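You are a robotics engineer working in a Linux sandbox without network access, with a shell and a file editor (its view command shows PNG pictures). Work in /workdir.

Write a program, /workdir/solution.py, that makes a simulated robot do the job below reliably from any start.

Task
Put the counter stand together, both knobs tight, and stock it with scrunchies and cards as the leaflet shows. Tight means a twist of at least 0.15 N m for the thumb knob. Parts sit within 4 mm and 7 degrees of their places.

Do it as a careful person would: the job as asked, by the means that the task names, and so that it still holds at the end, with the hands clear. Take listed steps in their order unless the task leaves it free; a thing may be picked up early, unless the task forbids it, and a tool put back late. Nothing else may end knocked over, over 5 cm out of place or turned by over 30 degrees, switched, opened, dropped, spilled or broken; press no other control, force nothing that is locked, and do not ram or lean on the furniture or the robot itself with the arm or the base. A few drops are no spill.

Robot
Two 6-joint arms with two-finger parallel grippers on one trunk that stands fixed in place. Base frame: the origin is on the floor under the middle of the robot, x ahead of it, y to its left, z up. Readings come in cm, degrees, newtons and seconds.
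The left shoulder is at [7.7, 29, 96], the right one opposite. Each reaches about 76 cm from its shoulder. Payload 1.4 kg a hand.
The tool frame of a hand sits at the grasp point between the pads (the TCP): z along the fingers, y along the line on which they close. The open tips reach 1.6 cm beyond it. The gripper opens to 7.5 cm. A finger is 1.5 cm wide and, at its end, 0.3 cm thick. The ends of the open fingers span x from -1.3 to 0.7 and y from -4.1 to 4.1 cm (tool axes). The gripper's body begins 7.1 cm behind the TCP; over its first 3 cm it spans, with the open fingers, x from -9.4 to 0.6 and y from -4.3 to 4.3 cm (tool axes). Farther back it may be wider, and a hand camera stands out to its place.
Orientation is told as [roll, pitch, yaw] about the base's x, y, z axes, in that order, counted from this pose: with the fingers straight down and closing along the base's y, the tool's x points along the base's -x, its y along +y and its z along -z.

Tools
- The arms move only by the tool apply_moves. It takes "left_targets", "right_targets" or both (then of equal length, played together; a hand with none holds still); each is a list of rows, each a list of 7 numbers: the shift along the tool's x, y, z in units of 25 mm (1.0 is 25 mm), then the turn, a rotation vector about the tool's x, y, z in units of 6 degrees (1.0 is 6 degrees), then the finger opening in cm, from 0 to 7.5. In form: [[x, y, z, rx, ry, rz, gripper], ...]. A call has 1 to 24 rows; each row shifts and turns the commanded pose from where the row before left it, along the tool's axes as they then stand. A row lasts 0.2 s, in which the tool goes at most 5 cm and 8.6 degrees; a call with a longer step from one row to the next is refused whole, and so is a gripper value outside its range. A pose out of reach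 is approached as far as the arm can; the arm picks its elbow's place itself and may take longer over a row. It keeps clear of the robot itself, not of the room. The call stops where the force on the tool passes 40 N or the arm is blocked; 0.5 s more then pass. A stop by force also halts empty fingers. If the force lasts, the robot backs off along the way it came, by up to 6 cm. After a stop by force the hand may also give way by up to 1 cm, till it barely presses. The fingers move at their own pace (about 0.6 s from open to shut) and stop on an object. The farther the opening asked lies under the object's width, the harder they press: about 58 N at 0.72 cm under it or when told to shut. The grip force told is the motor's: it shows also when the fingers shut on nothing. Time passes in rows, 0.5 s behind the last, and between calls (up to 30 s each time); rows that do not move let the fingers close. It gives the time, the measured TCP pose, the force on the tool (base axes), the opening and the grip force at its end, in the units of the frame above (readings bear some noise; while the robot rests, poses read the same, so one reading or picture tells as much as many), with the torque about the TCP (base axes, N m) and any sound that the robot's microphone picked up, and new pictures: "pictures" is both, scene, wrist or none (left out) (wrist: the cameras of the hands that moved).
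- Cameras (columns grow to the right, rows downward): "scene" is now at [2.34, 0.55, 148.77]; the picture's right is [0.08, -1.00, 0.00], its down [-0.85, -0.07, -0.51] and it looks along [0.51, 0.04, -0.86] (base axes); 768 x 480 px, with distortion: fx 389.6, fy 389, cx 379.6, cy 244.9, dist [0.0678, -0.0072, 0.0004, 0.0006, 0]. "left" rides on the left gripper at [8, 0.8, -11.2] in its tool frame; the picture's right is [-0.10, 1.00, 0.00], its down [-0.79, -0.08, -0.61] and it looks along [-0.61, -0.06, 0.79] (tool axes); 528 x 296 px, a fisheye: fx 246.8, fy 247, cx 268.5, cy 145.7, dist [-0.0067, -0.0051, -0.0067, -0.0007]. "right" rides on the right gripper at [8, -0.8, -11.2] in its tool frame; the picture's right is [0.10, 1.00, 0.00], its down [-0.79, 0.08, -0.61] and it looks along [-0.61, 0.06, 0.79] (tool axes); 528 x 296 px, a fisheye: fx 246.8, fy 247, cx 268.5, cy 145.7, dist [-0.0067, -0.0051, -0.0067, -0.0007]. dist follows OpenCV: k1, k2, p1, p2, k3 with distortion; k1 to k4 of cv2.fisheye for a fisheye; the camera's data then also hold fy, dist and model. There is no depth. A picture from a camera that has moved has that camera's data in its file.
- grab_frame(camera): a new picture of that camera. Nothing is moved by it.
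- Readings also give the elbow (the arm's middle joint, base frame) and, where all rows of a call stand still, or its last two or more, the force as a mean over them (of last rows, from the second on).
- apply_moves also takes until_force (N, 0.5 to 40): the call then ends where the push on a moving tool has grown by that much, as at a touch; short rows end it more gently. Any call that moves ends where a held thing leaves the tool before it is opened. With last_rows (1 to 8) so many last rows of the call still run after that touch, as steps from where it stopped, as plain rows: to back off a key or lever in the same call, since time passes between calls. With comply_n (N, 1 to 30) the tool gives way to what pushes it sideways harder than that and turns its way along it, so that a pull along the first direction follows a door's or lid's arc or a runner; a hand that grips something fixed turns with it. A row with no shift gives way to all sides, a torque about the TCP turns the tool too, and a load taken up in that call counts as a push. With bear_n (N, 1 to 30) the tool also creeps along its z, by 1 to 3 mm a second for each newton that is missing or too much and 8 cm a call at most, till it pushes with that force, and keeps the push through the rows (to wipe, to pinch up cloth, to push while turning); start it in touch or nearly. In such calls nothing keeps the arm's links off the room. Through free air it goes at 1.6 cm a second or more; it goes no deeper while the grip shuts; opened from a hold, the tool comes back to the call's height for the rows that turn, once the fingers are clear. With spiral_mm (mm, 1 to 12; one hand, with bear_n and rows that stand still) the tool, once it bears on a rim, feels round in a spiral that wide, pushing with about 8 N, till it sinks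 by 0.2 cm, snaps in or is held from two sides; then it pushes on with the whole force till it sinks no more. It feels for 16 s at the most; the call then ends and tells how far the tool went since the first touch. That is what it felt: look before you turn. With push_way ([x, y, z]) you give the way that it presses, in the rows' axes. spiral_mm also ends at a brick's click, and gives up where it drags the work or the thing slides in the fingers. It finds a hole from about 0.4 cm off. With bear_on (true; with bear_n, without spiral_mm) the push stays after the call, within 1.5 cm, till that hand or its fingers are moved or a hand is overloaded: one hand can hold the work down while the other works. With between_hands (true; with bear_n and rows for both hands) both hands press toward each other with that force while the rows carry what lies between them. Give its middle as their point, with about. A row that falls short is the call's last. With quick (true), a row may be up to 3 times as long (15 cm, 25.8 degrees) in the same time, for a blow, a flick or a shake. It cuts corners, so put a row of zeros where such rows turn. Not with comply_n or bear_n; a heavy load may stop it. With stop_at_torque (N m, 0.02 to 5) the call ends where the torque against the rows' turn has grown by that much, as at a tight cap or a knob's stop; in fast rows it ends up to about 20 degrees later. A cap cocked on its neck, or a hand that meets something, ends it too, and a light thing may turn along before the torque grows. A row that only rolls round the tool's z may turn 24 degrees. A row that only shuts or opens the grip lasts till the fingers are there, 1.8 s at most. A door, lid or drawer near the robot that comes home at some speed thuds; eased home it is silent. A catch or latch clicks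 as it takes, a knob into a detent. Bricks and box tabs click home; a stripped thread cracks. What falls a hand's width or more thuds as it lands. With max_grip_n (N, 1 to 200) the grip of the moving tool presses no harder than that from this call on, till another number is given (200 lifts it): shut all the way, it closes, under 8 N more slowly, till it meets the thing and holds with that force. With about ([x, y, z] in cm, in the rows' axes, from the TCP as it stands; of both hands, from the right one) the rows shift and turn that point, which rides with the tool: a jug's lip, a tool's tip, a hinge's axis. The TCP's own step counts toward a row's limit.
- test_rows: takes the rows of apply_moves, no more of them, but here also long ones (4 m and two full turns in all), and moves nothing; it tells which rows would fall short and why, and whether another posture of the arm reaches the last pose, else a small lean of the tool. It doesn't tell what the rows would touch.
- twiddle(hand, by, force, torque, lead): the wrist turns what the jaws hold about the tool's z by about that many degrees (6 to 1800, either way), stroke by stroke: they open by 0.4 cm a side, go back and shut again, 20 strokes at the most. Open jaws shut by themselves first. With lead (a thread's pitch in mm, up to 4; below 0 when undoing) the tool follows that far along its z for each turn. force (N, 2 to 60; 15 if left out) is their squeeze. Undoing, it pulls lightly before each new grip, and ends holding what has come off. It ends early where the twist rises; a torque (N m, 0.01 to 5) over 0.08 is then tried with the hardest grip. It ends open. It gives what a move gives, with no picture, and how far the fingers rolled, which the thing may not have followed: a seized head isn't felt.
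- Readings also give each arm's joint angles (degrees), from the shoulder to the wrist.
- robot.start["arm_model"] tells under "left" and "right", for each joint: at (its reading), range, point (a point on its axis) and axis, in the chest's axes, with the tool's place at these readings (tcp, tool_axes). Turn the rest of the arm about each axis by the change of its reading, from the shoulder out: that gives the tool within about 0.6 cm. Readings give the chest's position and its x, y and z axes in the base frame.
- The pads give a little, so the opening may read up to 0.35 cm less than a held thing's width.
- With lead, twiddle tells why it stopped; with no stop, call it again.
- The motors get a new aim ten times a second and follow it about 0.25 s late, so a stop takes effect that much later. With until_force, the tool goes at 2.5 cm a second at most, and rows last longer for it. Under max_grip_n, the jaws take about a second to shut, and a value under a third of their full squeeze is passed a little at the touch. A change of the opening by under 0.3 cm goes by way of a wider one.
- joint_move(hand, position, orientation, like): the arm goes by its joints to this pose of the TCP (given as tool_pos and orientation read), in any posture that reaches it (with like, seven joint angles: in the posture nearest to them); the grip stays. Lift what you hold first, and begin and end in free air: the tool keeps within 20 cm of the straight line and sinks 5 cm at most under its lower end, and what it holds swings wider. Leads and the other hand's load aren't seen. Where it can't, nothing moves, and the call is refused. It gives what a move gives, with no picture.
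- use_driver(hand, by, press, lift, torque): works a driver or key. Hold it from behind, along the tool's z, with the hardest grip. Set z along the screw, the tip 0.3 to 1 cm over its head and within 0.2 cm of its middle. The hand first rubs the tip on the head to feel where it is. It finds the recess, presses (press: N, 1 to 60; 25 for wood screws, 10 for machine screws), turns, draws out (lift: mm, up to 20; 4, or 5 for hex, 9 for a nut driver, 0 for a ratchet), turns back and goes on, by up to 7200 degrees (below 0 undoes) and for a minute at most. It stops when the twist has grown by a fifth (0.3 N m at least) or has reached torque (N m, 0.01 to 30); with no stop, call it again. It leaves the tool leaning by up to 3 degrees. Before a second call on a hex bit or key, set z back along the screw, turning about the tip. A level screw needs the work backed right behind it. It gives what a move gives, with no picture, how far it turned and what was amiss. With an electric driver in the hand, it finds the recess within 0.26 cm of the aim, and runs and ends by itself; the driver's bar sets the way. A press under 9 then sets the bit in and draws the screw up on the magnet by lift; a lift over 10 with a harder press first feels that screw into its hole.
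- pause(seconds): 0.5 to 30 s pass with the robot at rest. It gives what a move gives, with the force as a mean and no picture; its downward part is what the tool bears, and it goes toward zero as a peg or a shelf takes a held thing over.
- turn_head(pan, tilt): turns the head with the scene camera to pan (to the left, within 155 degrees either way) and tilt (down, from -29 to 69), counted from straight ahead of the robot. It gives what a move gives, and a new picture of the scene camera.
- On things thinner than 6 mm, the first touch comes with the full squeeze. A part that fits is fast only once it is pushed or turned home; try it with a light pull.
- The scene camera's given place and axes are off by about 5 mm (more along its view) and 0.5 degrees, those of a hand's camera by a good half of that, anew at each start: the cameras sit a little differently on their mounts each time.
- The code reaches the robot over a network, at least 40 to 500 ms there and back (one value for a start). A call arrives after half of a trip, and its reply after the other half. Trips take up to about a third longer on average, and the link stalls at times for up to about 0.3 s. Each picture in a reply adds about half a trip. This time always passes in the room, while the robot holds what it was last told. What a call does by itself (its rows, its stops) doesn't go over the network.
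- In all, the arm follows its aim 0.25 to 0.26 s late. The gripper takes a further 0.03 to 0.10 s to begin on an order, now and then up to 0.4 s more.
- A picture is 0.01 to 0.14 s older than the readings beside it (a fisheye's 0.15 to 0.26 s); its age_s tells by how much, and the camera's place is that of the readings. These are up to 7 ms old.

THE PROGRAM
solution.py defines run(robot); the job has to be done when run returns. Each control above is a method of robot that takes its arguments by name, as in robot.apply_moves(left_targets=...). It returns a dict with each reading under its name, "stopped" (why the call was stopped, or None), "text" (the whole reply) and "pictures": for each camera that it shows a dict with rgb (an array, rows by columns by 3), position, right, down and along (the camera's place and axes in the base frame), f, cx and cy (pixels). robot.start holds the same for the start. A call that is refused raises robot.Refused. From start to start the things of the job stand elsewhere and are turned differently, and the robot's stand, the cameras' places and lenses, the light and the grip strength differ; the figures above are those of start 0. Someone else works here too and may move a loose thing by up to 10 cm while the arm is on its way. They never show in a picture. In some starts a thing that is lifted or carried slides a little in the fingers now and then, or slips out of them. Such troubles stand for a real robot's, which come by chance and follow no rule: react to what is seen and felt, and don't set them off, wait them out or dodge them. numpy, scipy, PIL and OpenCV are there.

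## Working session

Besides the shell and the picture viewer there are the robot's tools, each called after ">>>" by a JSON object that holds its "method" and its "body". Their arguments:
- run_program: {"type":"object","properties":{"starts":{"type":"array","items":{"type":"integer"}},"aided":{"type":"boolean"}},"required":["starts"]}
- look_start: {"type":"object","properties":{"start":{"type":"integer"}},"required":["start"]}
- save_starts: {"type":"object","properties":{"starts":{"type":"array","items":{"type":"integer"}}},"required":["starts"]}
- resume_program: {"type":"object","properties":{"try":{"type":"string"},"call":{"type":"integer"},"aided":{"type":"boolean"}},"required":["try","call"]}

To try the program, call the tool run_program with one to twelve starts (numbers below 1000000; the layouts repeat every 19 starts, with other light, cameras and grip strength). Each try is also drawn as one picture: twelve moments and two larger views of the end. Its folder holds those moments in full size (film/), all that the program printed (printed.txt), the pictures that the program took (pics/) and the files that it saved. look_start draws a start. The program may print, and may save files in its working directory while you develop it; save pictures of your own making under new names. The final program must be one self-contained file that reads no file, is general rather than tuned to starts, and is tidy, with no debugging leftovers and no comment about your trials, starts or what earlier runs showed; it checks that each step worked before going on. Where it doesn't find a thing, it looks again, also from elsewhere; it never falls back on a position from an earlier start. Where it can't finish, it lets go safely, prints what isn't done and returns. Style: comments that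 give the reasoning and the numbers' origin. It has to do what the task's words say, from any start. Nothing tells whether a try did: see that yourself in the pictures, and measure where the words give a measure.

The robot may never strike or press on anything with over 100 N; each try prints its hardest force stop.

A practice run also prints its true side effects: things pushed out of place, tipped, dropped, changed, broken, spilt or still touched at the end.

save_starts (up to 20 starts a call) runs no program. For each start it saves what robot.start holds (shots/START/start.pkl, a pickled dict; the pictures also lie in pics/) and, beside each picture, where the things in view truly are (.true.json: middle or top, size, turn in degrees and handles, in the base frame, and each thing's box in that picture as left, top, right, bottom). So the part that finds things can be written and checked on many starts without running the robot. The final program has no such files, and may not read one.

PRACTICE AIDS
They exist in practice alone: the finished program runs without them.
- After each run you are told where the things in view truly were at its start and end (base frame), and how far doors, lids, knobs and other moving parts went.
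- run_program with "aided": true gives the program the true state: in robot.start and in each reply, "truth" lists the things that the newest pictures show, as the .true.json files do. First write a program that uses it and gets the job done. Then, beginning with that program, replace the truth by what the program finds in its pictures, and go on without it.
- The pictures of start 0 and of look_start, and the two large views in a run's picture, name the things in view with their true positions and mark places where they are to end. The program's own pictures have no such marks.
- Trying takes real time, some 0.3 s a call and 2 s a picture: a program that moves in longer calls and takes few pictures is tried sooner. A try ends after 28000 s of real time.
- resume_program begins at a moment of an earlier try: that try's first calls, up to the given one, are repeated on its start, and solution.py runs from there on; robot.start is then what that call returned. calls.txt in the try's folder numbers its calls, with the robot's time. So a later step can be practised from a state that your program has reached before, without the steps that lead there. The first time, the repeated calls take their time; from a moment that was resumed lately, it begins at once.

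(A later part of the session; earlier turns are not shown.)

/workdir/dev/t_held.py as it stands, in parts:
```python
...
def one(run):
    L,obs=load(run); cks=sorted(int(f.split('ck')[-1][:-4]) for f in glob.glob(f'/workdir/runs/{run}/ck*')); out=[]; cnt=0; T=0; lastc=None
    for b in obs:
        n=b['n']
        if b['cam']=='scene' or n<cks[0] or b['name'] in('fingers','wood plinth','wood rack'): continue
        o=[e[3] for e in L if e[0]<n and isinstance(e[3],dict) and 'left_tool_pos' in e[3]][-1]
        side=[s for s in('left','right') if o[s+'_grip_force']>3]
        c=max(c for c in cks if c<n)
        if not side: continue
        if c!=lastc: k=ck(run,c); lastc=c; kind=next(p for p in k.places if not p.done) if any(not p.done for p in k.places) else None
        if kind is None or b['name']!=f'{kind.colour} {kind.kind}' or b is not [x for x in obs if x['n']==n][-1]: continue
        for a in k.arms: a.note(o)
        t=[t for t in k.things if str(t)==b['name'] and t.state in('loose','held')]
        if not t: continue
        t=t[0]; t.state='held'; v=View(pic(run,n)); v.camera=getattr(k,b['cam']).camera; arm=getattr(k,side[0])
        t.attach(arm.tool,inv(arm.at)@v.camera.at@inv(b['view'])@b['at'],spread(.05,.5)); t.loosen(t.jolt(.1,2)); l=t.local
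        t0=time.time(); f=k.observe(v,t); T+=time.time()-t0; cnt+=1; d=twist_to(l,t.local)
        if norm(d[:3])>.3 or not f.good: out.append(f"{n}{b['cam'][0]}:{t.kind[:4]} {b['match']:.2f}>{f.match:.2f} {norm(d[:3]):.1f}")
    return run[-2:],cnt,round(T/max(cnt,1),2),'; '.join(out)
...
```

```bash
cd /workdir/dev; cat p60_rig.py p70_hands.py
```

```text
# ---------------------------------------------------------------- looking round

class Rig:
    """The robot, the things, and what is known of them."""

    def __init__(self, robot):
        self.robot, self.belief, self.arms = robot, Filter(), []
        self.left, self.right = self.arms = [Arm(self, side) for side in ("left", "right")]
        self.head = Node(self.belief, None, np.eye(4), spread(0, 0))
        kit = [("plinth", "wood"), ("rack", "wood"), ("header", "pink")] + [("card", colour) for colour in HOOKS]
        kit += [("rail", "white")] + [("upright", "white")] * 2
        kit += [("scrunchie", colour) for stack in STACKS.values() for colour in stack]
        kit += [("knob", "pink")] * 2 + [("post", "wood")] * 2
        self.things = [Thing(self.belief, *entry) for entry in kit]
        self.plinth, self.rack = self.things[:2]
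        self.table, self.room = None, DECK

    def call(self, name, **arguments):
        reply = getattr(self.robot, name)(**arguments)
        for arm in self.arms:
            arm.note(reply)
        return reply

    def move(self, rows, **options):
        """Plays rows for one arm or both. Returns the last reply."""
        count = max(map(len, rows.values()))
        rows = {arm: some + [[0] * 6 + some[-1][6:]] * (count - len(some)) for arm, some in rows.items()}
        for first in range(0, count, 24):
            reply = self.call("apply_moves", **{arm.side + "_targets": rows[arm][first:first + 24] for arm in rows},
                              **options)
            if reply["stopped"] or "out of reach" in reply["text"]:
                for arm in rows:
                    arm.lose_aim()
                break
        for arm in rows:
            if arm.load and (arm.width < 0.5 * arm.hold.width - 0.2 or "left the tool" in reply["text"]):
                raise self.lose(arm.load, "slipped out")
        return reply

    def picture(self, camera):
        return View(self.call("grab_frame", camera=camera)["pictures"][camera])

    def all(self, kind, state=None):
        return [thing for thing in self.things if thing.kind == kind and state in (None, thing.state)]

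    def lose(self, thing, why):
        """Marks a thing as lost. Returns the trouble to raise."""
        thing.fallen, thing.state = thing.fallen or thing.state != "loose" or thing.kind == "post", "lost"
        thing.attach(None, thing.at, spread(0, 0))
        for arm in self.arms:
            arm.load = None if arm.load is thing else arm.load
        return Trouble(f"the {thing} {why}")

    def other(self, arm):
        return self.right if arm is self.left else self.left

    def nearest(self, thing):
        return min(self.arms, key=lambda arm: norm(thing.centre - arm.linkage.base[:3, 3]))

    def solids(self, but=()):
        """Everything in the room except the arms."""
        return sum((thing.shape.bulk(thing.at) for thing in self.things if thing.state != "lost" and thing not in but),
                   self.room)

    def obstacles(self, arm, but=()):
        return self.solids([arm.load, *but]) + self.other(arm).body()

    def cover(self, thing):
        return self.solids([thing]) + self.left.body() + self.right.body()

    def view(self, arm=None):
        """A new picture from a hand's camera, or from the head's."""
        view = self.picture(arm.side if arm else "scene")
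        if arm:  # the camera's told place is a newer reading of the tool
            arm.read(view.at @ inv(arm.bracket), arm.linkage.read, 0.01)
        view.camera = arm.camera if arm else self.head
        view.at = view.camera.at
        return view

    def observe(self, view, thing):
        """Fits a thing where it should be or, failing that, where a push or a slip would put it."""
        jolt = thing.jolt(0.4, 2) if thing.state == "home" else thing.jolt(0.8, 6)
        # What has slid down in the fingers still matches with its sides; only its ends tell.
        slid = [shift(z=-cm) @ thing.at for cm in np.arange(0.45, 3, 0.45) if thing.state == "held"]
        return self.belief.observe(view, thing, thing.shape, self.cover(thing), thing.rough, jolt, slid)

    def register(self, view, but=()):
        """Pins the camera down on the large things in the picture."""
        for thing in self.things:
            if thing.kind in ("plinth", "rack", "rail", "upright") and thing.state in ("loose", "home") and thing not in but:
                self.observe(view, thing)

    def turn_head(self, pan, tilt):
        view = View(self.call("turn_head", pan=pan, tilt=tilt)["pictures"]["scene"])
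        self.head.attach(None, view.at, spread((0.5, 0.5, 0.7), 0.5))
        view.camera = self.head
        return view

    def park(self, arm):
        """Out to the side, where the arm hides nothing on the table."""
        target = shift(27, 46 * arm.sign, 102) @ tool_axes(-20 * arm.sign, 24)
        if norm(arm.at[:3, 3] - target[:3, 3]) > 3:
            arm.travel(target, right_of_way=False)

    def locate(self, view, thing):
        """Searches a whole picture for a lost thing."""
        cover = self.cover(thing)
        if thing.kind in ("card", "header") and self.rack.state != "lost":
            for slot in CARD_SLOTS if thing.kind == "card" else [HEADER_SLOT]:
                top = [(0, y, 2 * thing.middle[2] - down) for y in (-1.6, -1, 1, 1.6) for down in (0.5, 1.5, 2.5)]
                hue = np.median(sample(view.chroma, view.project(put(self.rack.at @ slot, top))[None])[0], 0)
                if thing.kind == "header" or thing.colour == min(HOOKS, key=lambda colour: off_colour(hue, colour)):
                    thing.attach(self.rack, slot, spread((0.1, 0.1, 0.03), (0.3, 2, 0.5)))
                    if self.observe(view, thing).match > (0.5 if thing.fallen else 0.2):
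                        thing.state = "loose"
                        return
        fit = Plan(view, cover, self.table).find(thing)
        for base in (self.plinth, self.rack) if thing.fallen else ():  # it may have landed on them
            x, y, top = base.shape.corners().max(0) + (3, 3, 0)
            fit = fit or Plan(view, cover, box(None, (-x, x), (-y, y), (-9, 9)).placed(base.at), TABLE + top).find(thing)
        if fit:
            thing.attach(None, fit.at, thing.sliding(fit.at, 1.0, 2))
            if self.observe(view, thing).good:
                thing.state = "loose"

    def survey(self, view):
        """Checks in a picture from the head that each loose thing is still there; seeks the others."""
        if self.table is None:
            self.table, wall = find_table(view)
            self.room = DECK + wall + find_leaflet(view, self.table)
        for thing in self.things:
            if thing.state == "loose":
                fit = self.observe(view, thing)
                if fit.due > 5 and not fit.good:
                    thing.state = "lost"
        for thing in self.things:
            if thing.state == "lost":
                self.locate(view, thing)

    def calibrate(self, arm):
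        """Looks at the fingers and the plinth from postures that differ in every joint."""
        for yaw, tilt, roll, aside, opening in ((0, 15, 0, 8, 7.5), (-20, 40, -45, 6, 4), (-80, 10, 0, 2, 7.5),
                                                (-50, 35, 40, 6, 7.5)):
            for nearer in range(0, 30, 4):
                target = (pose(self.plinth.centre + (-8 - nearer, aside * arm.sign, 0))
                          @ tool_axes(yaw * arm.sign, tilt, roll * arm.sign) @ shift(9, 0, -18))
                joints = arm.joints_for(target[None])
                if arm.leeway(joints)[0] > 5 and arm.clearance(joints, self.obstacles(arm), WIDE)[0] > 3:
                    arm.travel(target, opening)
                    view = self.view(arm)
                    self.belief.observe(view, arm.tool, arm.fingers(), Shape())
                    # At first the camera may be 40 px off; only all things together cannot be mistaken.
                    everything = sum((thing.shape.placed(inv(self.plinth.at) @ thing.at)
                                      for thing in self.things if thing.state == "loose"), Shape())
                    self.belief.observe(view, self.plinth, everything, arm.body(), 0.15)
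                    self.register(view)
                    break

    def watch(self, arm, points, camera):
        """Has a hand look at some points, from near by and across another camera's view. Returns it, if it can."""
        middle = np.mean(points, 0)
        sight = unit((-0.4, 0, 0.92))  # in tool axes: just past the fingertips
        tools = np.array([pose(middle) @ tool_axes(yaw, tilt) @ pose(-arm.camera.local[:3, 3] - away * sight)
                          for yaw in range(-120, 121, 15) for tilt in (0, 15, 30, 42, 54)
                          for away in (20, 24, 29, 35, 43)] + [arm.at])
        joints = arm.joints_for(tools)
        eyes = (tools @ arm.camera.local)[:, :3, 3]
        across = norm(np.cross(unit(eyes - middle), unit(camera.at[:3, 3] - middle)))
        cost = norm(eyes - middle) / (across + 0.3)
        cost[-1] *= 0.75  # staying put is preferred
        obstacles = self.obstacles(arm)
        for i in np.argsort(cost):
            rays = unit(put(inv(tools[i] @ arm.camera.local), points))
            if arm.leeway(joints[i]) < 3 or rays[:, 2].min() < 0.75 or abs(rays[:, 1] + 0.25).max() > 0.22:
                continue
            if (arm.clearance(joints[i:i + 1], obstacles, WIDE)[0] > 2.5
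                    and arm.apart(joints[i:i + 1])[0] > 7
                    and obstacles.entry(eyes[i], np.array(points)).min() > 0.93):
                if i < len(tools) - 1:
                    arm.travel(tools[i], WIDE, right_of_way=False)
                return [arm]
        return []
# ---------------------------------------------------------------- taking and putting

class Grip:
    """A way to hold a thing: the tool's pose in the thing's axes, and how much it is disliked."""

    def __init__(self, at, width, opening, cost=0.0, force=200, relay=False):
        self.at, self.width, self.opening, self.cost, self.force = at, width, opening, cost, force
        self.relay = relay  # good only for moving the thing about the table


def pads(point, yaw, tilt, depth, roll=0.0):
    """The tool with the pads' middle line through a point, the tips `depth` cm beyond it."""
    return pose(point) @ tool_axes(yaw, tilt, roll) @ shift(0.15 + 0.25 * min(depth, 1.5), 0, depth - 1.55)


GRIPS = {
    "post": [Grip(pads((0, 0, 7.3), 0, tilt, 1.3), 1.6, 4.0, abs(tilt - 10) / 60) for tilt in range(-30, 76, 15)]
    + [Grip(pads((0, 0, 7.3), 0, tilt, 0.5), 1.6, 3.6, 1.5) for tilt in (60, 70, 80, 90)],
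    "upright": [Grip(pads((0, 0, height), 0, tilt, 0.5), 1.55, 3.6, abs(tilt - 80) / 20 + abs(height - 10) / 3)
                for tilt in (52, 60, 67, 75, 82, 90, 100, 110) for height in (7, 8.5, 10, 11.5, 13)],
    "scrunchie": [Grip(pads((0, 0, 0.7), 0, tilt, 0.25), 5.3, WIDE, abs(tilt - 20) / 40, 15)
                  for tilt in (-15, 0, 10, 20, 28, 35, 40)],
    "knob": [Grip(pads((0, 0, 1.4), 0, tilt, 1.0 - tilt / 60), 2.5, 4.4, abs(tilt - 14) / 3, 30, relay=tilt > 25)
             for tilt in (0, 14, 25, 35, 45)],
    "rail": [Grip(pads((0, y, 1.3), yaw, tilt, 0.85), 2.4, 4.2, abs(y) / 4 + abs(tilt) / 40)
             for y in (-5.2, 0, 5.2) for yaw in (-90, 90) for tilt in (-15, 0, 15, 30)],
    "header": [Grip(pads((0, y, 5.0), 90, tilt, 1.0), 0.2, 2.2, abs(y) / 3) for y in (0, -3) for tilt in (25, 32, 40, 48)],
    "card": [Grip(pads((0, 0, 7.3), 0, tilt, 0.8), 4.4, 6.0, abs(tilt - 35) / 10, 20) for tilt in (20, 28, 35, 45, 55)],
}
for choices in GRIPS.values():  # between close neighbours the fingers open less
    choices += [Grip(grip.at, grip.width, grip.width + 0.8, grip.cost + 4, grip.force, grip.relay) for grip in choices]
SPINS = {"post": 24, "upright": 4, "scrunchie": 24, "knob": 24}


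class Hands(Rig):
    def spins(self, thing):
        """The turns about its own axis that leave a thing as it was."""
        count = SPINS.get(thing.kind, 1)
        return np.array([turn(EZ, 360 * i / count) for i in range(count)])

    def costs(self, arm, thing, at, grips, back=3 * EZ):
        """How awkward each grip (rows) is at each spin (columns) of a thing's pose; inf if impossible."""
        tools = np.array([at @ self.spins(thing) @ grip.at for grip in grips])
        joints = arm.joints_for(np.array([tools, pose(back) @ tools]))
        leeway = arm.leeway(joints).min(0)
        gap, brushing = np.zeros(leeway.shape), np.zeros(leeway.shape, bool)
        small = sum((self.all(kind, "loose") for kind in ("upright", "scrunchie", "knob")), [])
        obstacles, firm = (self.solids([thing, *but]).near(at[None, :3, 3], 45) for but in ((), small))
        for opening in {grip.opening for grip in grips}:
            able = (leeway > 2) & np.array([[grip.opening == opening] for grip in grips])
            if able.any():
                gap[able] = np.minimum(arm.clearance(joints[0][able], obstacles, opening),
                                       arm.clearance(joints[1][able], obstacles, opening) - 0.3)
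                able &= (gap > -0.4) & (gap < 0.1)
            if able.any():  # if need be, a finger may brush a small loose thing
                brushing[able] = arm.clearance(joints[0][able], firm, opening) > 0.1
        awkward = 6 / np.maximum(leeway, 1) + 0.25 / np.maximum(gap, 0.01) + 0.3 * abs(joints[0, ..., 4:]).sum(-1)
        return np.where((gap > 0.1) | brushing, awkward + [[grip.cost / 2] for grip in grips], np.inf)

    def ways(self, thing, at, back=3 * EZ):
        """The least cost of holding a thing at a pose, for each arm (rows) and grip (columns)."""
        return np.array([self.costs(arm, thing, at, GRIPS[thing.kind], back).min(1) for arm in self.arms])

    def ways_home(self, thing, at, back=3 * EZ):
        return np.where([grip.relay for grip in GRIPS[thing.kind]], np.inf, self.ways(thing, at, back))

    def best_spin(self, arm, at, back=3 * EZ):
        """The cost and the spin at which an arm best brings its load, as it holds it, to a pose."""
        grip = Grip(inv(arm.load.local), arm.hold.width, min(arm.hold.width + 1.2, WIDE))
        costs = self.costs(arm, arm.load, at, [grip], back)[0]
        return costs.min(), self.spins(arm.load)[costs.argmin()]

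    def look(self, arms, *things):
        """Pictures from some hands (None is the head). Tells whether the last thing is there; None if it is hidden."""
        fits = []
        for arm in arms:
            view = self.view(arm)
            self.register(view, things)
            fits.append([self.observe(view, thing) for thing in things][-1])
        return any(fit.good for fit in fits) if max(fit.due for fit in fits) > 5 else None

    def close_in(self, arm, thing, at, opening, back=EZ, right_of_way=True):
        """Brings the open fingers round a thing, to the pose `at` in its axes."""
        arm.travel(pose(4 * back) @ thing.at @ at, opening, right_of_way)
        arm.way_out = 4 * back
        for _ in range(3):
            before = thing.centre
            there = self.look([arm], thing)
            if not there and thing.state == "loose":  # a card seen edge on is there if its rack is
                there = self.look([arm, None], thing.parent or thing)
                if there is False:
                    raise self.lose(thing.parent or thing, "is not where it was")
            if norm((pose(2 * back) @ thing.at @ at - arm.at)[:3, 3]) < 0.4 and norm(thing.centre - before) < 0.3:
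                break
            arm.line(pose(3 * back) @ thing.at @ at)
            arm.home_in(pose(2 * back) @ thing.at @ at, back, within=0.15)
        arm.line(thing.at @ at, 0.6)

    def pick(self, thing, onward):
        """Picks a thing up, in the way that is best together with the costs of its onward way."""
        costs = self.ways(thing, thing.at, 4 * EZ) + onward
        arm, grip = np.unravel_index(costs.argmin(), costs.shape)
        arm, grip = self.arms[arm], GRIPS[thing.kind][grip]
        spin = self.spins(thing)[self.costs(arm, thing, thing.at, [grip], 4 * EZ).argmin()]
        self.close_in(arm, thing, spin @ grip.at, grip.opening)
        # The pads centre and square the thing; what is off in their own plane stays off.
        off = twist_to(thing.at @ spin @ grip.at, arm.at) * (1, 0, 1, 0, 1, 0)
        arm.grip(0, max_grip_n=grip.force)
        if abs(arm.width - grip.width) > 0.4 + 3 * thing.rough:
            arm.grip(grip.opening)
            arm.line(shift(z=4) @ arm.at)
            raise self.lose(thing, "was missed by the fingers")
        thing.local, thing.state, thing.fallen = inv(moved(grip.at, off)), "held", False
        arm.load, arm.hold = thing, grip
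        thing.attach(arm.tool, thing.local, thing.jolt(0.1, 1.5) + spread(0.03, 0.5))
        arm.line(shift(z=3) @ arm.at)
        return arm

    def release(self, arm, base=None, back=3 * EZ):
        """Lets go of the load, on a part of the stand or on the table, and draws the hand back."""
        thing, arm.load = arm.load, None
        thing.state = "home" if base else "loose"
        thing.attach(base, inv(base.at) @ thing.at if base else thing.at, spread(0.15, 1.5))
        arm.grip(min(arm.width + 1.2, WIDE))
        arm.line(pose(back) @ arm.at)

    def spots(self, thing, keep_out=Shape()):
        """Poses on the table where a thing has room all round, those nearest to the arms first."""
        grid = np.array(list(itertools.product(range(24, 70, 2), range(-70, 71, 2), [TABLE + 0.5])))
        reach = np.sort([norm((grid - arm.linkage.base[:3, 3])[:, :2]) for arm in self.arms], 0)
        corners = put(self.plinth.at, self.plinth.shape.corners())
        behind_the_stand = solid(None, np.r_[corners, corners + 60 * EX])
        obstacles, found = self.solids([thing]) + keep_out + behind_the_stand, []
        lying = shift(*-put(thing.rests[0], thing.middle)[:2]) @ thing.rests[0]
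        for yaw in [0] if thing.round else range(-180, 180, 30):
            points = (grid[:, None] + put(turn(EZ, yaw) @ lying, thing.skin) * (1, 1, 0)).reshape(-1, 3)
            room = np.minimum(obstacles.gap(points), 1.5 - self.table.gap(points)).reshape(len(grid), -1).min(1)
            rank = np.where((room > 2.5) & (reach[0] < 62), reach.mean(0) - 5 * np.minimum(room, 5), np.inf)
            for _ in range(50 if thing.round else 8):
                best = rank.argmin()
                if rank[best] < np.inf:
                    found.append((rank[best], shift(*grid[best, :2], TABLE) @ turn(EZ, yaw) @ lying))
                    rank[norm(grid - grid[best]) < (6 if thing.round else 11)] = np.inf
        return [at for _, at in sorted(found, key=lambda pair: pair[0])]

    def prospects(self, thing, spots, onward, handy=True):
        """For each spot, the cost of taking a thing on from there, if need be by way of handier spots."""
        there = np.reshape([self.ways(thing, at, 4 * EZ) for at in spots], (-1, *onward.shape))
        costs = np.where(handy, (there + onward).min((1, 2)), np.inf)
        for _ in range(2):
            onward = (there + costs[:, None, None] + 10).min(0, initial=np.inf)
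            costs = np.minimum(costs, (there + onward).min((1, 2)))
        return costs

    def put_down(self, arm, spots):
        """Sets the load down at the first of some spots that the arm reaches."""
        thing = arm.load
        for at in spots:
            cost, spin = self.best_spin(arm, shift(z=0.3) @ at)
            if cost < np.inf:
                arm.travel(shift(z=3) @ at @ spin @ inv(thing.local))
                thing.loosen(thing.jolt(0.2, 3))
                self.look([arm], thing)
                arm.line(at @ spin @ inv(thing.local), 0.5)
                self.release(arm)
                at = shift(*(thing.centre - put(at, thing.middle))[:2]) @ at
                thing.attach(None, at, thing.sliding(at, 0.3, 2))
                return
        raise Trouble(f"no room to put the {thing} down")

    def set_aside(self, thing, spots, prospects):
        """Moves a thing to that one of some spots which is best together with its prospects."""
        here = self.ways(thing, thing.at, 4 * EZ)
        there = [self.ways(thing, at, 4 * EZ) for at in spots]
        costs = np.array([(here + ways).min() for ways in there]) + prospects
        if not np.isfinite(costs).any():
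            raise Trouble(f"no way to move the {thing}")
        self.put_down(self.pick(thing, there[costs.argmin()]), [spots[i] for i in costs.argsort()])

    def rake(self, ring):
        """Draws a scrunchie that is too far to grip nearer, with the shut fingertips in its hole."""
        arm = self.nearest(ring)
        out, obstacles = unit((ring.centre - arm.linkage.base[:3, 3]) * (1, 1, 0)), self.solids([ring])
        strokes = [put(turn(EZ, aside), -8 * out) for aside in (0, 20, -20, 40, -40)]
        stroke = max(strokes, key=lambda way: min(obstacles.gap(ring.centre + np.outer((0.5, 1), way)).min(), 5))
        for short, tilt, roll in itertools.product((0.2, 0.6, 1, 1.5, 2), (40, 46, 52, 58), (90, -90)):
            tool = pose(ring.centre - short * out - 0.4 * EZ) @ tool_axes(heading(out), tilt, roll) @ shift(0.15, 0, -1.55)
            joints = arm.joints_for(np.array([tool, shift(z=4) @ tool, pose(stroke) @ tool]))
            if arm.leeway(joints).min() > 1 and arm.clearance(joints, obstacles, 0).min() > -0.1:
                self.close_in(arm, ring, inv(ring.at) @ tool, 0.3)
                arm.line(pose(stroke) @ arm.at, 0.5)
                arm.line(shift(z=4) @ arm.at)
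                ring.attach(None, pose(0.9 * stroke) @ ring.at, ring.jolt(1.5, 1))
                if not self.look([arm], ring):
                    raise self.lose(ring, "did not come along")
                return
        raise Trouble(f"the {ring} is out of reach")

    def fetch(self, things, goal, back):
        """Brings one of some things to `back` short of a goal. Returns the arm and the spin there."""
        for arm in self.arms:
            if arm.load and (arm.load not in things or self.best_spin(arm, goal, back)[0] == np.inf):
                self.put_down(arm, self.spots(arm.load))
        for _ in range(6):
            for arm in self.arms:
                if arm.load:
                    spin = self.best_spin(arm, goal, back)[1]
                    arm.travel(pose(back) @ goal @ spin @ inv(arm.load.local))
                    return arm, spin
            onward = self.ways_home(things[0], goal, back)
            costs = [(self.ways(thing, thing.at, 4 * EZ) + onward).min() for thing in things]
            if min(costs) < np.inf:
                self.pick(things[np.argmin(costs)], onward)
                continue
            cost, thing = min(((self.ways(thing, thing.at, 4 * EZ).min(), thing) for thing in things), key=lambda pair: pair[0])
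            if cost == np.inf and thing.kind == "scrunchie":
                self.rake(thing)
            else:
                spots = self.spots(thing)
                self.set_aside(thing, spots, self.prospects(thing, spots, onward))
        raise Trouble(f"no way to bring the {things[0]} to its place")
```

```bash
cd /workdir/dev; cat p50_arm.py
```

```text
# ---------------------------------------------------------------- the arms
# The chain of robot.start["arm_model"], brought to a posture with the upper arm upright
# and the rest level: each joint's place on the link before it, and its axis.
LINKS = (((0, 0, 0), 2), ((2, 0, 0), 1), ((0, 0, 26.4), 1), ((24.5, 0, 6), 1), ((7.4, 0, 0), 2), ((0, 0, 0), 0))
FLANGE = shift(16.63, 0, -4.4) @ turn(EY, 90)
LIMITS = np.array([[-120, -60, -66, -88, -88, -118], [120, 118, 76, 88, 88, 118]]) * DEG
MASSES = ((1, 1.3, (0, 0, 13)), (2, 1.0, (12, 0, 5)), (3, 0.45, (6, 0, 4)), (5, 1.1, (6, 0, -0.3)))  # link, kg, where
FRICTION = np.array([0.25, 0.72, 0.52, 0.42, 0.42, 0.37]) * DEG  # how far each joint trails its command
BACKLASH = np.array([0.16, 0.05, 0.01, 0.04, 0.05, 0.03]) * DEG  # and how far the link trails the reading
DROOP = np.array([0, -0.15, -0.15, 0, 0, 0]) * DEG  # makes up for the weight that the motors leave uncarried
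STIFFNESS = np.array([80, 80, 80, 10, 10, 10])  # N m per radian
WIDE = 7.5

# One finger with its pad in the plane y = 0, fitted to its outline in the hand cameras.
WAIST = [(0.4, 0, -0.37), (0.4, 0.66, -0.37), (-2.07, 0, -0.37), (-2.07, 0.4, -0.37)]
FINGER = [WAIST + [(0.4, 0, 1.55), (0.4, 0.3, 1.55), (-0.7, 0, 1.55), (-0.7, 0.1, 1.55)],
          WAIST + [(0.4, 0.3, -4.07), (0.4, 2.35, -4.07), (-4.55, 0.1, -4.07), (-4.55, 1.5, -4.07)]]
KNUCKLE = [(x, y, z) for x, z in ((0.6, -3.8), (-4.6, -3.8), (0.6, -7.2), (-9.4, -7.2), (-9.4, -5.8)) for y in (0, 2.9)]
FINGERS = {side: sum((solid("black", np.multiply(part, (1, side, 1))) for part in FINGER),
                     solid(None, np.multiply(KNUCKLE, (1, side, 1)))) for side in (-1, 1)}
PALM = (box(None, (-9.4, 0.8), (-4.6, 4.6), (-10, -5.9)) + box(None, (-7.6, -1.2), (-3.2, 3.2), (-20, -10))
        + box(None, (-1, 9.8), (-2, 2), (-13.3, -10.2)))
LIMBS = {1: box(None, (-4.5, 4.5), (-5, 5), (-11, 31)), 2: box(None, (-4, 28), (-4.5, 4.5), (0, 10)),
         3: box(None, (-3.5, 11), (-4.5, 4.5), (-3.5, 9))}
DECK = box(None, (-8, 17.2), (-44, 44), (79.5, 84.6)) + box(None, (-6, 6), (-7, 7), (84, 155))

# The same as balls (x, y, z, radius), to keep the moving arm clear of things.
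FINGER_BALLS = np.array([(-0.15, 0.15, 1.15, 0.42), (-0.15, 0.3, 0.2, 0.55), (-1.1, 0.25, 0.1, 0.5),
                         (-0.4, 0.65, -1.4, 0.8), (-2.1, 0.55, -1.5, 0.7), (-0.7, 1.2, -3.4, 1.2),
                         (-3.1, 1.0, -3.5, 1.1)] + [(x, 1.4, -6, 1.4) for x in (-0.7, -3.2, -5.7, -8.1)])
PALM_BALLS = np.array([(x, y, -8.3, 1.5) for x in (-0.7, -4.4, -8.1) for y in (-3, 0, 3)]
                      + [(-4.4, 0, -11.5, 3.2), (-4.4, 0, -16.6, 3.6), (8.3, -0.6, -11.7, 1.6),
                         (8.3, 0.6, -11.7, 1.6), (5, 0, -11.9, 1.3), (2, 0, -12, 1.3)])
LIMB_BALLS = {2: np.array([(0, 0, 0, 5.5), (8, 0, 6, 4), (16, 0, 6, 4), (24.5, 0, 6, 4.5)]),
              3: np.array([(7.4, 0, 5.5, 3.8), (3.5, 0, 3, 3.5)])}


class Trouble(Exception):
    """A step did not go as planned; whoever catches this looks again and starts it over."""


def tool_axes(yaw, tilt=0.0, roll=0.0):
    """Fingers down, then swung `tilt` away from the camera's side, which faces heading `yaw`."""
    return turn(EZ, yaw) @ turn(EY, 180 - tilt) @ turn(EZ, roll)


def between(start, end, count):
    """Poses along a straight line, without the first."""
    twist = twist_to(start, end)
    return np.array([moved(start, twist * (i + 1) / count) for i in range(count)])


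class Linkage:
    """An arm's kinematics and their errors: each joint has an offset and sags under its load."""

    def __init__(self, belief, sign):
        self.belief, self.base = belief, shift(6, 30 * sign, 96)
        self.lean = self.base @ turn(EY, -0.9) @ inv(self.base)
        self.offsets = Numbers(belief, np.array([0, 0.4, 0, 0.5, 0, 0]) * DEG,
                               np.array([0.75, 0.5, 0.9, 3.2, 1.7, 1.8]) * DEG)
        self.sag = Numbers(belief, np.array([0, 0.04, 0, 0.4, 0.75, 0]) * DEG,
                           np.array([0.01, 0.02, 0.12, 0.2, 0.2, 0.01]) * DEG)
        self.read, self.slack = np.zeros(6), np.zeros(6)

    def frames(self, joints):
        """Poses of the six links and the tool, for one posture or an array of them."""
        out, at = [], self.base
        for (offset, axis), value in zip(LINKS, np.moveaxis(joints, -1, 0)):
            step = np.tile(pose(offset), np.shape(value) + (1, 1))
            a, b = (axis + 1) % 3, (axis + 2) % 3
            step[..., a, a] = step[..., b, b] = np.cos(value)
            step[..., b, a], step[..., a, b] = np.sin(value), -np.sin(value)
            at = at @ step
            out.append(at)
        return out + [at @ FLANGE]

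    def solve(self, tools):
        """Joint angles for tool poses, elbow up; NaN where out of reach."""
        wrist = inv(self.base) @ tools @ inv(FLANGE)
        x, y, z = np.moveaxis(wrist[..., :3, 3], -1, 0)
        swing = np.arctan2(y, x)
        cos, sin = np.cos(swing)[..., None], np.sin(swing)[..., None]
        outward, sideways = cos * wrist[..., 0, :] + sin * wrist[..., 1, :], cos * wrist[..., 1, :] - sin * wrist[..., 0, :]
        pitch = np.arctan2(-wrist[..., 2, 0], outward[..., 0])
        out, up = np.hypot(x, y) - 2 - 7.4 * np.cos(pitch), z + 7.4 * np.sin(pitch)
        upper, fore, span = 26.4, np.hypot(24.5, 6), np.hypot(out, up)
        span = np.where((span > 8) & (span < upper + fore - 0.35), span, np.nan)
        shoulder = np.arctan2(out, up) - np.arccos((upper ** 2 + span ** 2 - fore ** 2) / (2 * upper * span))
        slope = np.arctan2(upper * np.cos(shoulder) - up, out - upper * np.sin(shoulder)) + np.arctan2(6, 24.5)
        return np.stack([swing, shoulder, slope - shoulder, pitch - slope, np.arcsin(np.clip(sideways[..., 0], -1, 1)),
                         np.arctan2(-sideways[..., 2], sideways[..., 1])], -1)

    def loads(self, joints):
        """Gravity's torque on each joint, N m."""
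        frames = self.frames(joints)
        out = np.zeros(np.shape(joints))
        for link, mass, where in MASSES:
            place = frames[link] @ np.r_[where, 1]
            for j in range(1, link + 1):
                lever, axis = place - frames[j][..., 3], frames[j][..., LINKS[j][1]]
                out[..., j] += 0.098 * mass * (lever[..., 0] * axis[..., 1] - lever[..., 1] * axis[..., 0])
        return out

    def error(self, joints):
        return self.offsets.values + self.sag.values * self.loads(joints)

    @property
    def at(self):
        return self.lean @ self.frames(self.read + self.error(self.read) + self.slack)[-1]

    def motion(self, joints):
        """The tool's twist for a unit turn of each joint."""
        frames = self.frames(joints)
        return np.transpose([twist_map(inv(frame) @ frames[-1])[:, 3 + axis] for frame, (_, axis) in zip(frames, LINKS)])

    def rates(self):
        motion = self.motion(self.read + self.error(self.read))
        out = np.zeros((6, len(self.belief.doubt)))
        out[:, self.offsets.slot], out[:, self.sag.slot] = motion, motion * self.loads(self.read)
        return out


class Arm:
    """Moves one hand. Poses are where the fingers truly are; joints are as the motors read them."""

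    def __init__(self, rig, side):
        self.rig, self.side, self.sign = rig, side, 1 if side == "left" else -1
        self.linkage = Linkage(rig.belief, self.sign)
        self.mount = Node(rig.belief, self.linkage, np.eye(4), spread(0.4, 0.4))
        self.tool = Node(rig.belief, self.mount, np.eye(4), self.PLAY)
        self.load, self.hold, self.way_out = None, None, None
        self.note(rig.robot.start)
        self.aim, self.opening = self.reading, WIDE
        self.goal, self.lead, self.trim = self.linkage.read, np.zeros(6), np.zeros(6)
        self.stale = np.inf
        self.bracket = inv(self.reading) @ View(rig.robot.start["pictures"][side]).at
        self.camera = Node(rig.belief, self.tool, self.bracket, spread(0.28, 0.28))

    PLAY = spread(0.07, 0.16)  # what the calibration leaves unexplained from posture to posture

    def note(self, reply):
        """Takes in the readings of a reply."""
        if self.side + "_tool_pos" in reply:
            self.width = reply[self.side + "_gripper_width"]
            self.force = np.array(reply[self.side + "_contact_force"])
            self.torque = np.array(reply[self.side + "_ft_torque"])
            axes = Rotation.from_euler("xyz", reply[self.side + "_orientation"], degrees=True).as_matrix()
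            joints = np.delete(reply[self.side + "_joint angles"], 2) - np.array([0, 0, 90, 0, 90, 0])
            self.read(pose(reply[self.side + "_tool_pos"], axes) @ tool_axes(0),
                      joints * [-self.sign, 1, 1, 1, self.sign, -self.sign] * DEG, 1.0)

    def read(self, reading, joints, trust):
        """Joint angles and the tool's pose are both told rounded; together they are finer."""
        scale = np.repeat([0.1, 1.0], 3)
        rates = scale[:, None] * self.linkage.motion(joints)
        miss = scale * twist_to(self.linkage.frames(joints)[-1], reading)
        joints = joints + np.linalg.solve(rates.T @ rates + trust * np.eye(6), rates.T @ miss)
        keep = np.exp(-abs(joints - self.linkage.read).sum() / (30 * DEG))
        self.reading, self.linkage.read = reading, joints
        self.tool.local = moved(np.eye(4), keep * twist_to(np.eye(4), self.tool.local))
        self.tool.loosen((1 - keep ** 2) * self.PLAY, keep)

    @property
    def at(self):
        return self.tool.at

    def joints_for(self, tools):
        joints = self.linkage.solve(inv(self.linkage.lean) @ tools @ inv(self.mount.local @ self.tool.local))
        return joints - self.linkage.error(joints)

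    def leeway(self, joints):
        """Degrees to the nearest joint limit; negative if out of reach. Straightening the elbow gains little."""
        room = np.minimum((joints - LIMITS[0]) * (1, 1, 0.2, 1, 1, 1) - (0, 0, 0.6 * DEG, 0, 0, 0), LIMITS[1] - joints)
        return np.nan_to_num(room.min(-1) / DEG, nan=-99)

    def fingers(self):
        return sum((FINGERS[side].placed(shift(y=side * self.width / 2)) for side in (-1, 1)), PALM)

    def body(self):
        frames = self.linkage.frames(self.linkage.read)
        return sum((limb.bulk(frames[link]) for link, limb in LIMBS.items()), self.fingers().bulk(self.at))

    def balls(self, joints, opening, load=None):
        """Middles, for each of some postures, and radii of the balls of hand and forearm and a load's points."""
        frames = self.linkage.lean @ self.linkage.frames(joints + self.linkage.error(joints))
        hand = [PALM_BALLS] + [(FINGER_BALLS + (0, opening / 2, 0, 0)) * (1, side, 1, 1) for side in (-1, 1)]
        if load is not None:
            hand.append(np.c_[load, np.zeros(len(load))])
        groups = [(frames[-1] @ self.mount.local, np.concatenate(hand))]
        groups += [(frames[link], balls) for link, balls in LIMB_BALLS.items()]
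        return (np.concatenate([balls[:, :3] @ at[:, :3, :3].transpose(0, 2, 1) + at[:, None, :3, 3]
                                for at, balls in groups], 1), np.concatenate([balls[:, 3] for _, balls in groups]))

    def clearance(self, joints, obstacles, opening, load=None):
        """The least gap to obstacles, the table and the arm's own base, for each of some postures."""
        points, radii = self.balls(joints, opening, load)
        points = points.reshape(-1, 3)
        gaps = np.minimum(obstacles.near(points, 8).gap(points), points[:, 2] - TABLE)
        gaps = np.minimum(gaps, np.maximum(norm(points[:, :2] - self.linkage.base[:2, 3]) - 8, points[:, 2] - 102))
        return (gaps.reshape(len(joints), -1) - radii).min(1)

    def apart(self, joints, others=None):
        """The least gap to the other arm, for each of some postures of this one or of both."""
        other = self.rig.other(self)
        mine, radii = self.balls(joints, WIDE, self.carried())
        its, its_radii = other.balls(other.linkage.read[None] if others is None else others, WIDE, other.carried())
        return (norm(mine[:, :, None] - its[:, None]) - radii[:, None] - its_radii).min((1, 2))

    def rows(self, aims):
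        """Rows for apply_moves that lead through commanded poses."""
        rows = []
        for aim in aims:
            twist = twist_to(self.aim, aim)
            count = int(max(norm(twist[:3]) / 4.8, norm(twist[3:]) / (8.3 * DEG))) + 1
            for step in between(self.aim, aim, count):
                twist, self.aim = twist_to(self.aim, step), step
                rows.append([*(twist[:3] / 2.5).round(5).tolist(), *(twist[3:] / (6 * DEG)).round(5).tolist(),
                             float(self.opening)])
        self.stale += len(rows)
        return rows

    def lose_aim(self):
        """The robot has moved its command itself; the reading is the best guess of it."""
        self.aim, self.stale = self.reading, np.inf
        self.goal, self.lead = self.linkage.read, np.zeros(6)

    def steps(self, commands):
        """Rows for commanded joint angles."""
        joints = self.linkage.read
        for command in commands:
            step = np.clip(joints, command - FRICTION, command + FRICTION) - joints
            joints, self.linkage.slack = joints + step, np.clip(self.linkage.slack - step, -BACKLASH, BACKLASH)
        return self.rows(self.linkage.frames(np.clip(commands, *LIMITS))[-1])

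    def leading(self, postures):
        """Commands for postures, each joint led by the friction that holds it back."""
        commands = []
        for joints in postures:
            self.lead = np.clip(self.lead + 4 * (joints - self.goal), -FRICTION, FRICTION)
            self.goal = joints
            commands.append(joints + self.lead + self.trim)
        return commands + commands[-1:]  # a still row lets the arm catch up

    def play(self, commands, **options):
        return self.rig.move({self: self.steps(commands)}, **options)

    def follow(self, postures, **options):
        return self.play(self.leading(postures), **options)

    def reach(self, tools):
        joints = self.joints_for(tools)
        if self.leeway(joints).min() < -1:
            raise Trouble(f"the {self.side} arm does not reach")
        return joints

    def line(self, target, step=1.0, **options):
        """Moves the tool straight to a pose, `step` cm a row."""
        twist = twist_to(self.at, target)
        count = int(max(norm(twist[:3]), norm(twist[3:]) / (4 * DEG)) / step) + 1
        return self.follow(self.reach(between(self.at, target, count)), **options)

    def home_in(self, target, back=EZ, within=0.1, about=np.zeros(3), tries=3):
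        """Brings a point of the tool exactly to its place, coming from the side `back`.

        The joints stick and then jump by some millimetres, so nudging does not converge.
        The same short run-up, repeated with the last miss taken off, does.
        """
        goal = self.reach(target)
        run_up = self.reach(pose(back) @ target) - goal
        way = np.where(run_up < 0, 1, -1)
        goal = goal + way * BACKLASH
        run_up = -way * (2 * FRICTION + np.maximum(abs(run_up), 0.35 * DEG))
        for _ in range(tries):
            self.goal, self.lead = goal, way * FRICTION
            self.play([goal + self.lead + self.trim + part * run_up for part in (1, 1, 0.55, 0.28, 0.1, 0, 0)])
            miss = put(target, about) - put(self.at, about)
            if norm(np.cross(miss, unit(back))).max() < within and norm(miss).max() < within + 0.15:
                return
            self.trim = np.clip(self.trim + 0.75 * (goal - self.linkage.read), -3.5 * FRICTION, 3.5 * FRICTION)

    def peck(self, target, about, depth, offsets=(0, 0.06, -0.06)):
        """Takes points of the tool straight down through their places. Tells whether they sank in.

        Only the three middle joints move in that, so a stroke strays in their plane alone.
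        It is rehearsed to just above the place, and then made at a few offsets in that plane.
        """
        self.take_aim()
        self.home_in(shift(z=0.8) @ target, within=0.05, about=about, tries=5)
        still, out, shifted = self.goal, np.array([np.cos(self.goal[0]), np.sin(self.goal[0]), 0]), target

        def stroke(offset, end):
            heights = np.r_[1.2, 1.2, np.arange(1.0, end - 0.01, -0.2)]
            postures = self.reach(np.array([pose(offset * out + height * EZ) @ shifted for height in heights]))
            self.follow(np.where([0, 1, 1, 1, 0, 0], postures, still))
            return np.reshape(put(self.at, about) - put(target, about), (-1, 3))

        for _ in range(3):
            miss = stroke(0, 0.2).mean(0) - 0.2 * EZ
            dbg('  rehearsed', miss, miss @ out, np.cross(out, miss)[2])
            shifted = pose(-0.7 * (miss @ out * out + miss[2] * EZ)) @ shifted
            if abs(miss @ out) < 0.05:
                break
        for offset in offsets:
            ends = stroke(offset, -depth)
            dbg('  pecked', offset, ends.ravel())
            if ends[:, 2].max() < -0.45 * depth:
                return True
        return False

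    def press(self, tools, forces, about=np.zeros(3), led=False):
        """Goes through poses, a row each, pushing at a point of the tool with forces in N.

        The joints are springs, so a push is a command beyond the pose. Each joint is wound
        up by its own share; a plain step downward would swing the soft wrist aside.
        """
        postures = self.reach(np.array(tools))
        wind = []
        for joints, tool, force in zip(postures, tools, np.broadcast_to(forces, (len(tools), 3))):
            torques = force @ (twist_map(pose(about, tool[:3, :3].T)) @ self.linkage.motion(joints))[:3] / 100
            wind.append(torques / STIFFNESS)
        if led:
            return self.play(np.add(self.leading(postures)[:-1], wind))
        self.goal, self.lead = postures[-1], np.zeros(6)
        return self.play(postures + DROOP + wind)

    def twist(self):
        """N m against a clockwise turn: the mean of what is told and of how far the last joint is wound up."""
        return (self.torque[2] + STIFFNESS[5] * (self.linkage.solve(self.aim) - self.linkage.read)[5]) / 2

    def grip(self, opening, **options):
        self.opening = opening
        return self.rig.move({self: self.rows([self.aim])}, **options)

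    def take_aim(self):
        """Rows are steps from a command that is never told; a joint move sets it outright.

        The command also creeps by some tenths of a millimetre in a hundred rows.
        """
        if self.stale > 100:
            angles = Rotation.from_matrix((self.reading @ inv(tool_axes(0)))[:3, :3]).as_euler("xyz", degrees=True)
            aim, goal = self.reading, self.linkage.read
            try:
                reply = self.rig.call("joint_move", hand=self.side, position=aim[:3, 3].tolist(), orientation=angles.tolist())
            except self.rig.robot.Refused:
                return
            self.aim, self.goal, self.lead, self.stale = aim, goal, np.zeros(6), np.inf if reply["stopped"] else 0

    def back_out(self):
        """After a step that broke off: both hands let go of fixed things, and this one leaves the way it came in."""
        for arm in self.rig.arms:
            if not arm.load and arm.opening == 0:
                arm.grip(min(arm.width + 1.2, WIDE))
        way, self.way_out = self.way_out, None
        for part in () if way is None else (1, 0.6, 0.3):
            if self.leeway(self.joints_for(pose(part * way) @ self.at)) > 0:
                return self.line(pose(part * way) @ self.at, 0.5)

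    def carried(self):
        return put(self.load.local, self.load.skin) if self.load else None

    def route(self, goal, obstacles):
        """Corner postures of a free way: straight if possible, else arched, else by chance."""
        start, load, opening = self.linkage.read, self.carried(), max(self.width, self.opening)
        ends = self.clearance(np.array([start, goal]), obstacles, opening, load) - 0.15
        tools = self.linkage.frames(np.array([start, goal]))[-1]

        def free(a, b, margin):
            joints = np.linspace(a, b, int(abs(b - a) @ (50, 50, 40, 25, 20, 12) / 2) + 2)
            # Near either end, as much room as there is at that end will do.
            need = np.min([ends[i] + abs(joints - end).sum(1) * 4 for i, end in enumerate((start, goal))], 0)
            return (self.clearance(joints, obstacles, opening, load) >= np.minimum(need, margin)).all()

        if free(start, goal, 1.8):
            return [goal]
        random = np.random.default_rng(1)
        trees = [[start]], [[goal]]
        for attempt in range(800):
            end, margin = attempt % 2, 1.8 - 0.4 * (attempt // 200)
            if attempt % 200 < 80:
                jog = random.normal(size=3) * (attempt % 200 // 8) * (0.6, 0.6, 0) + (0, 0, 3 + attempt % 8 * 2.5)
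                corner, way = self.linkage.solve(pose(jog) @ tools[end]), trees[end][0]
            else:
                way = trees[end][random.integers(len(trees[end]))]
                corner = way[-1] + random.normal(size=6) * 20 * DEG
            corner = np.clip(corner, LIMITS[0] + 3 * DEG, LIMITS[1] - 3 * DEG)
            if np.isnan(corner).any() or not free(way[-1], corner, margin):
                continue
            trees[end].append(way + [corner])
            for other in sorted(trees[1 - end], key=lambda other: len(other) + abs(other[-1] - corner).sum())[:3]:
                if free(corner, other[-1], margin):
                    corners = way + [corner] + other[::-1]
                    return (corners[::-1] if end else corners)[1:]
        raise Trouble(f"no free way for the {self.side} arm")

    def travel(self, target, opening=None, right_of_way=True):
        """Goes to a pose round whatever is in the way."""
        self.opening = self.opening if opening is None else opening
        goal, self.way_out = self.reach(target), None
        if right_of_way and self.apart(np.linspace(self.linkage.read, goal, 9)[1:]).min() < 4:
            self.rig.park(self.rig.other(self))
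        self.take_aim()
        self.trim = 0.4 * self.trim + 0.6 * DROOP
        postures = [self.linkage.read]
        for corner in self.route(goal, self.rig.obstacles(self)):
            fine = np.linspace(postures[-1], corner, 13)
            tools = self.linkage.frames(fine)[-1]
            steps = np.array([twist_to(a, b) for a, b in zip(tools, tools[1:])])
            rows = int(12 * max(norm(steps[:, :3]).max() / 4, norm(steps[:, 3:]).max() / (7.6 * DEG))) + 1
            postures += list(np.linspace(postures[-1], corner, rows + 1)[1:])
        # A half-length last row keeps the arm from overshooting.
        reply = self.follow(postures[1:-1] + [0.25 * postures[-2] + 0.75 * goal, goal])
        if reply["stopped"] or norm(self.at[:3, 3] - target[:3, 3]) > 2.5:
            raise Trouble(f"the {self.side} arm stopped on its way: {reply['stopped']}")
```

```bash
cd /workdir/dev; sed -i 's/n<cks\[0\]/n<=cks[0]/' t_held.py; OMP_NUM_THREADS=1 timeout 550 python3 t_held.py '036*' 2>&1 | tail -20 | cut -c1-900
```

```text
19 49 0.06 107l:upri 0.12>0.14 0.0; 135l:upri 0.23>0.19 0.0
20 37 0.05 
21 66 0.07 37l:post 0.89>0.95 1.0
22 78 0.06 792r:head 0.48>0.47 0.0; 808r:head 0.50>0.83 0.7
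23 68 0.07 
24 68 0.07 781r:head 0.46>0.46 0.0; 784r:head 0.46>0.46 0.0
25 24 0.06 
26 72 0.08 852r:head 0.39>0.39 0.0; 855r:head 0.41>0.43 0.0; 921r:card 0.73>0.99 2.0; 923r:card 0.74>0.98 2.0; 926r:card 0.76>0.98 1.9; 928r:card 0.76>0.98 2.0; 930r:card 0.75>0.96 2.0; 933r:card 0.71>0.98 2.0; 935r:card 0.74>0.98 2.0; 937r:card 0.75>0.98 2.0; 941r:card 0.74>0.98 1.9; 943r:card 0.74>0.98 2.0; 945r:card 0.73>0.99 2.1; 948r:card 0.71>0.99 2.1
27 66 0.06 758r:head 0.46>0.47 0.0
28 24 0.06 
29 72 0.08 779r:head 0.46>0.58 1.5; 795r:head 0.45>0.45 0.0
30 66 0.07 38l:post 0.86>0.95 0.8; 292l:scru 0.93>1.00 0.3
```

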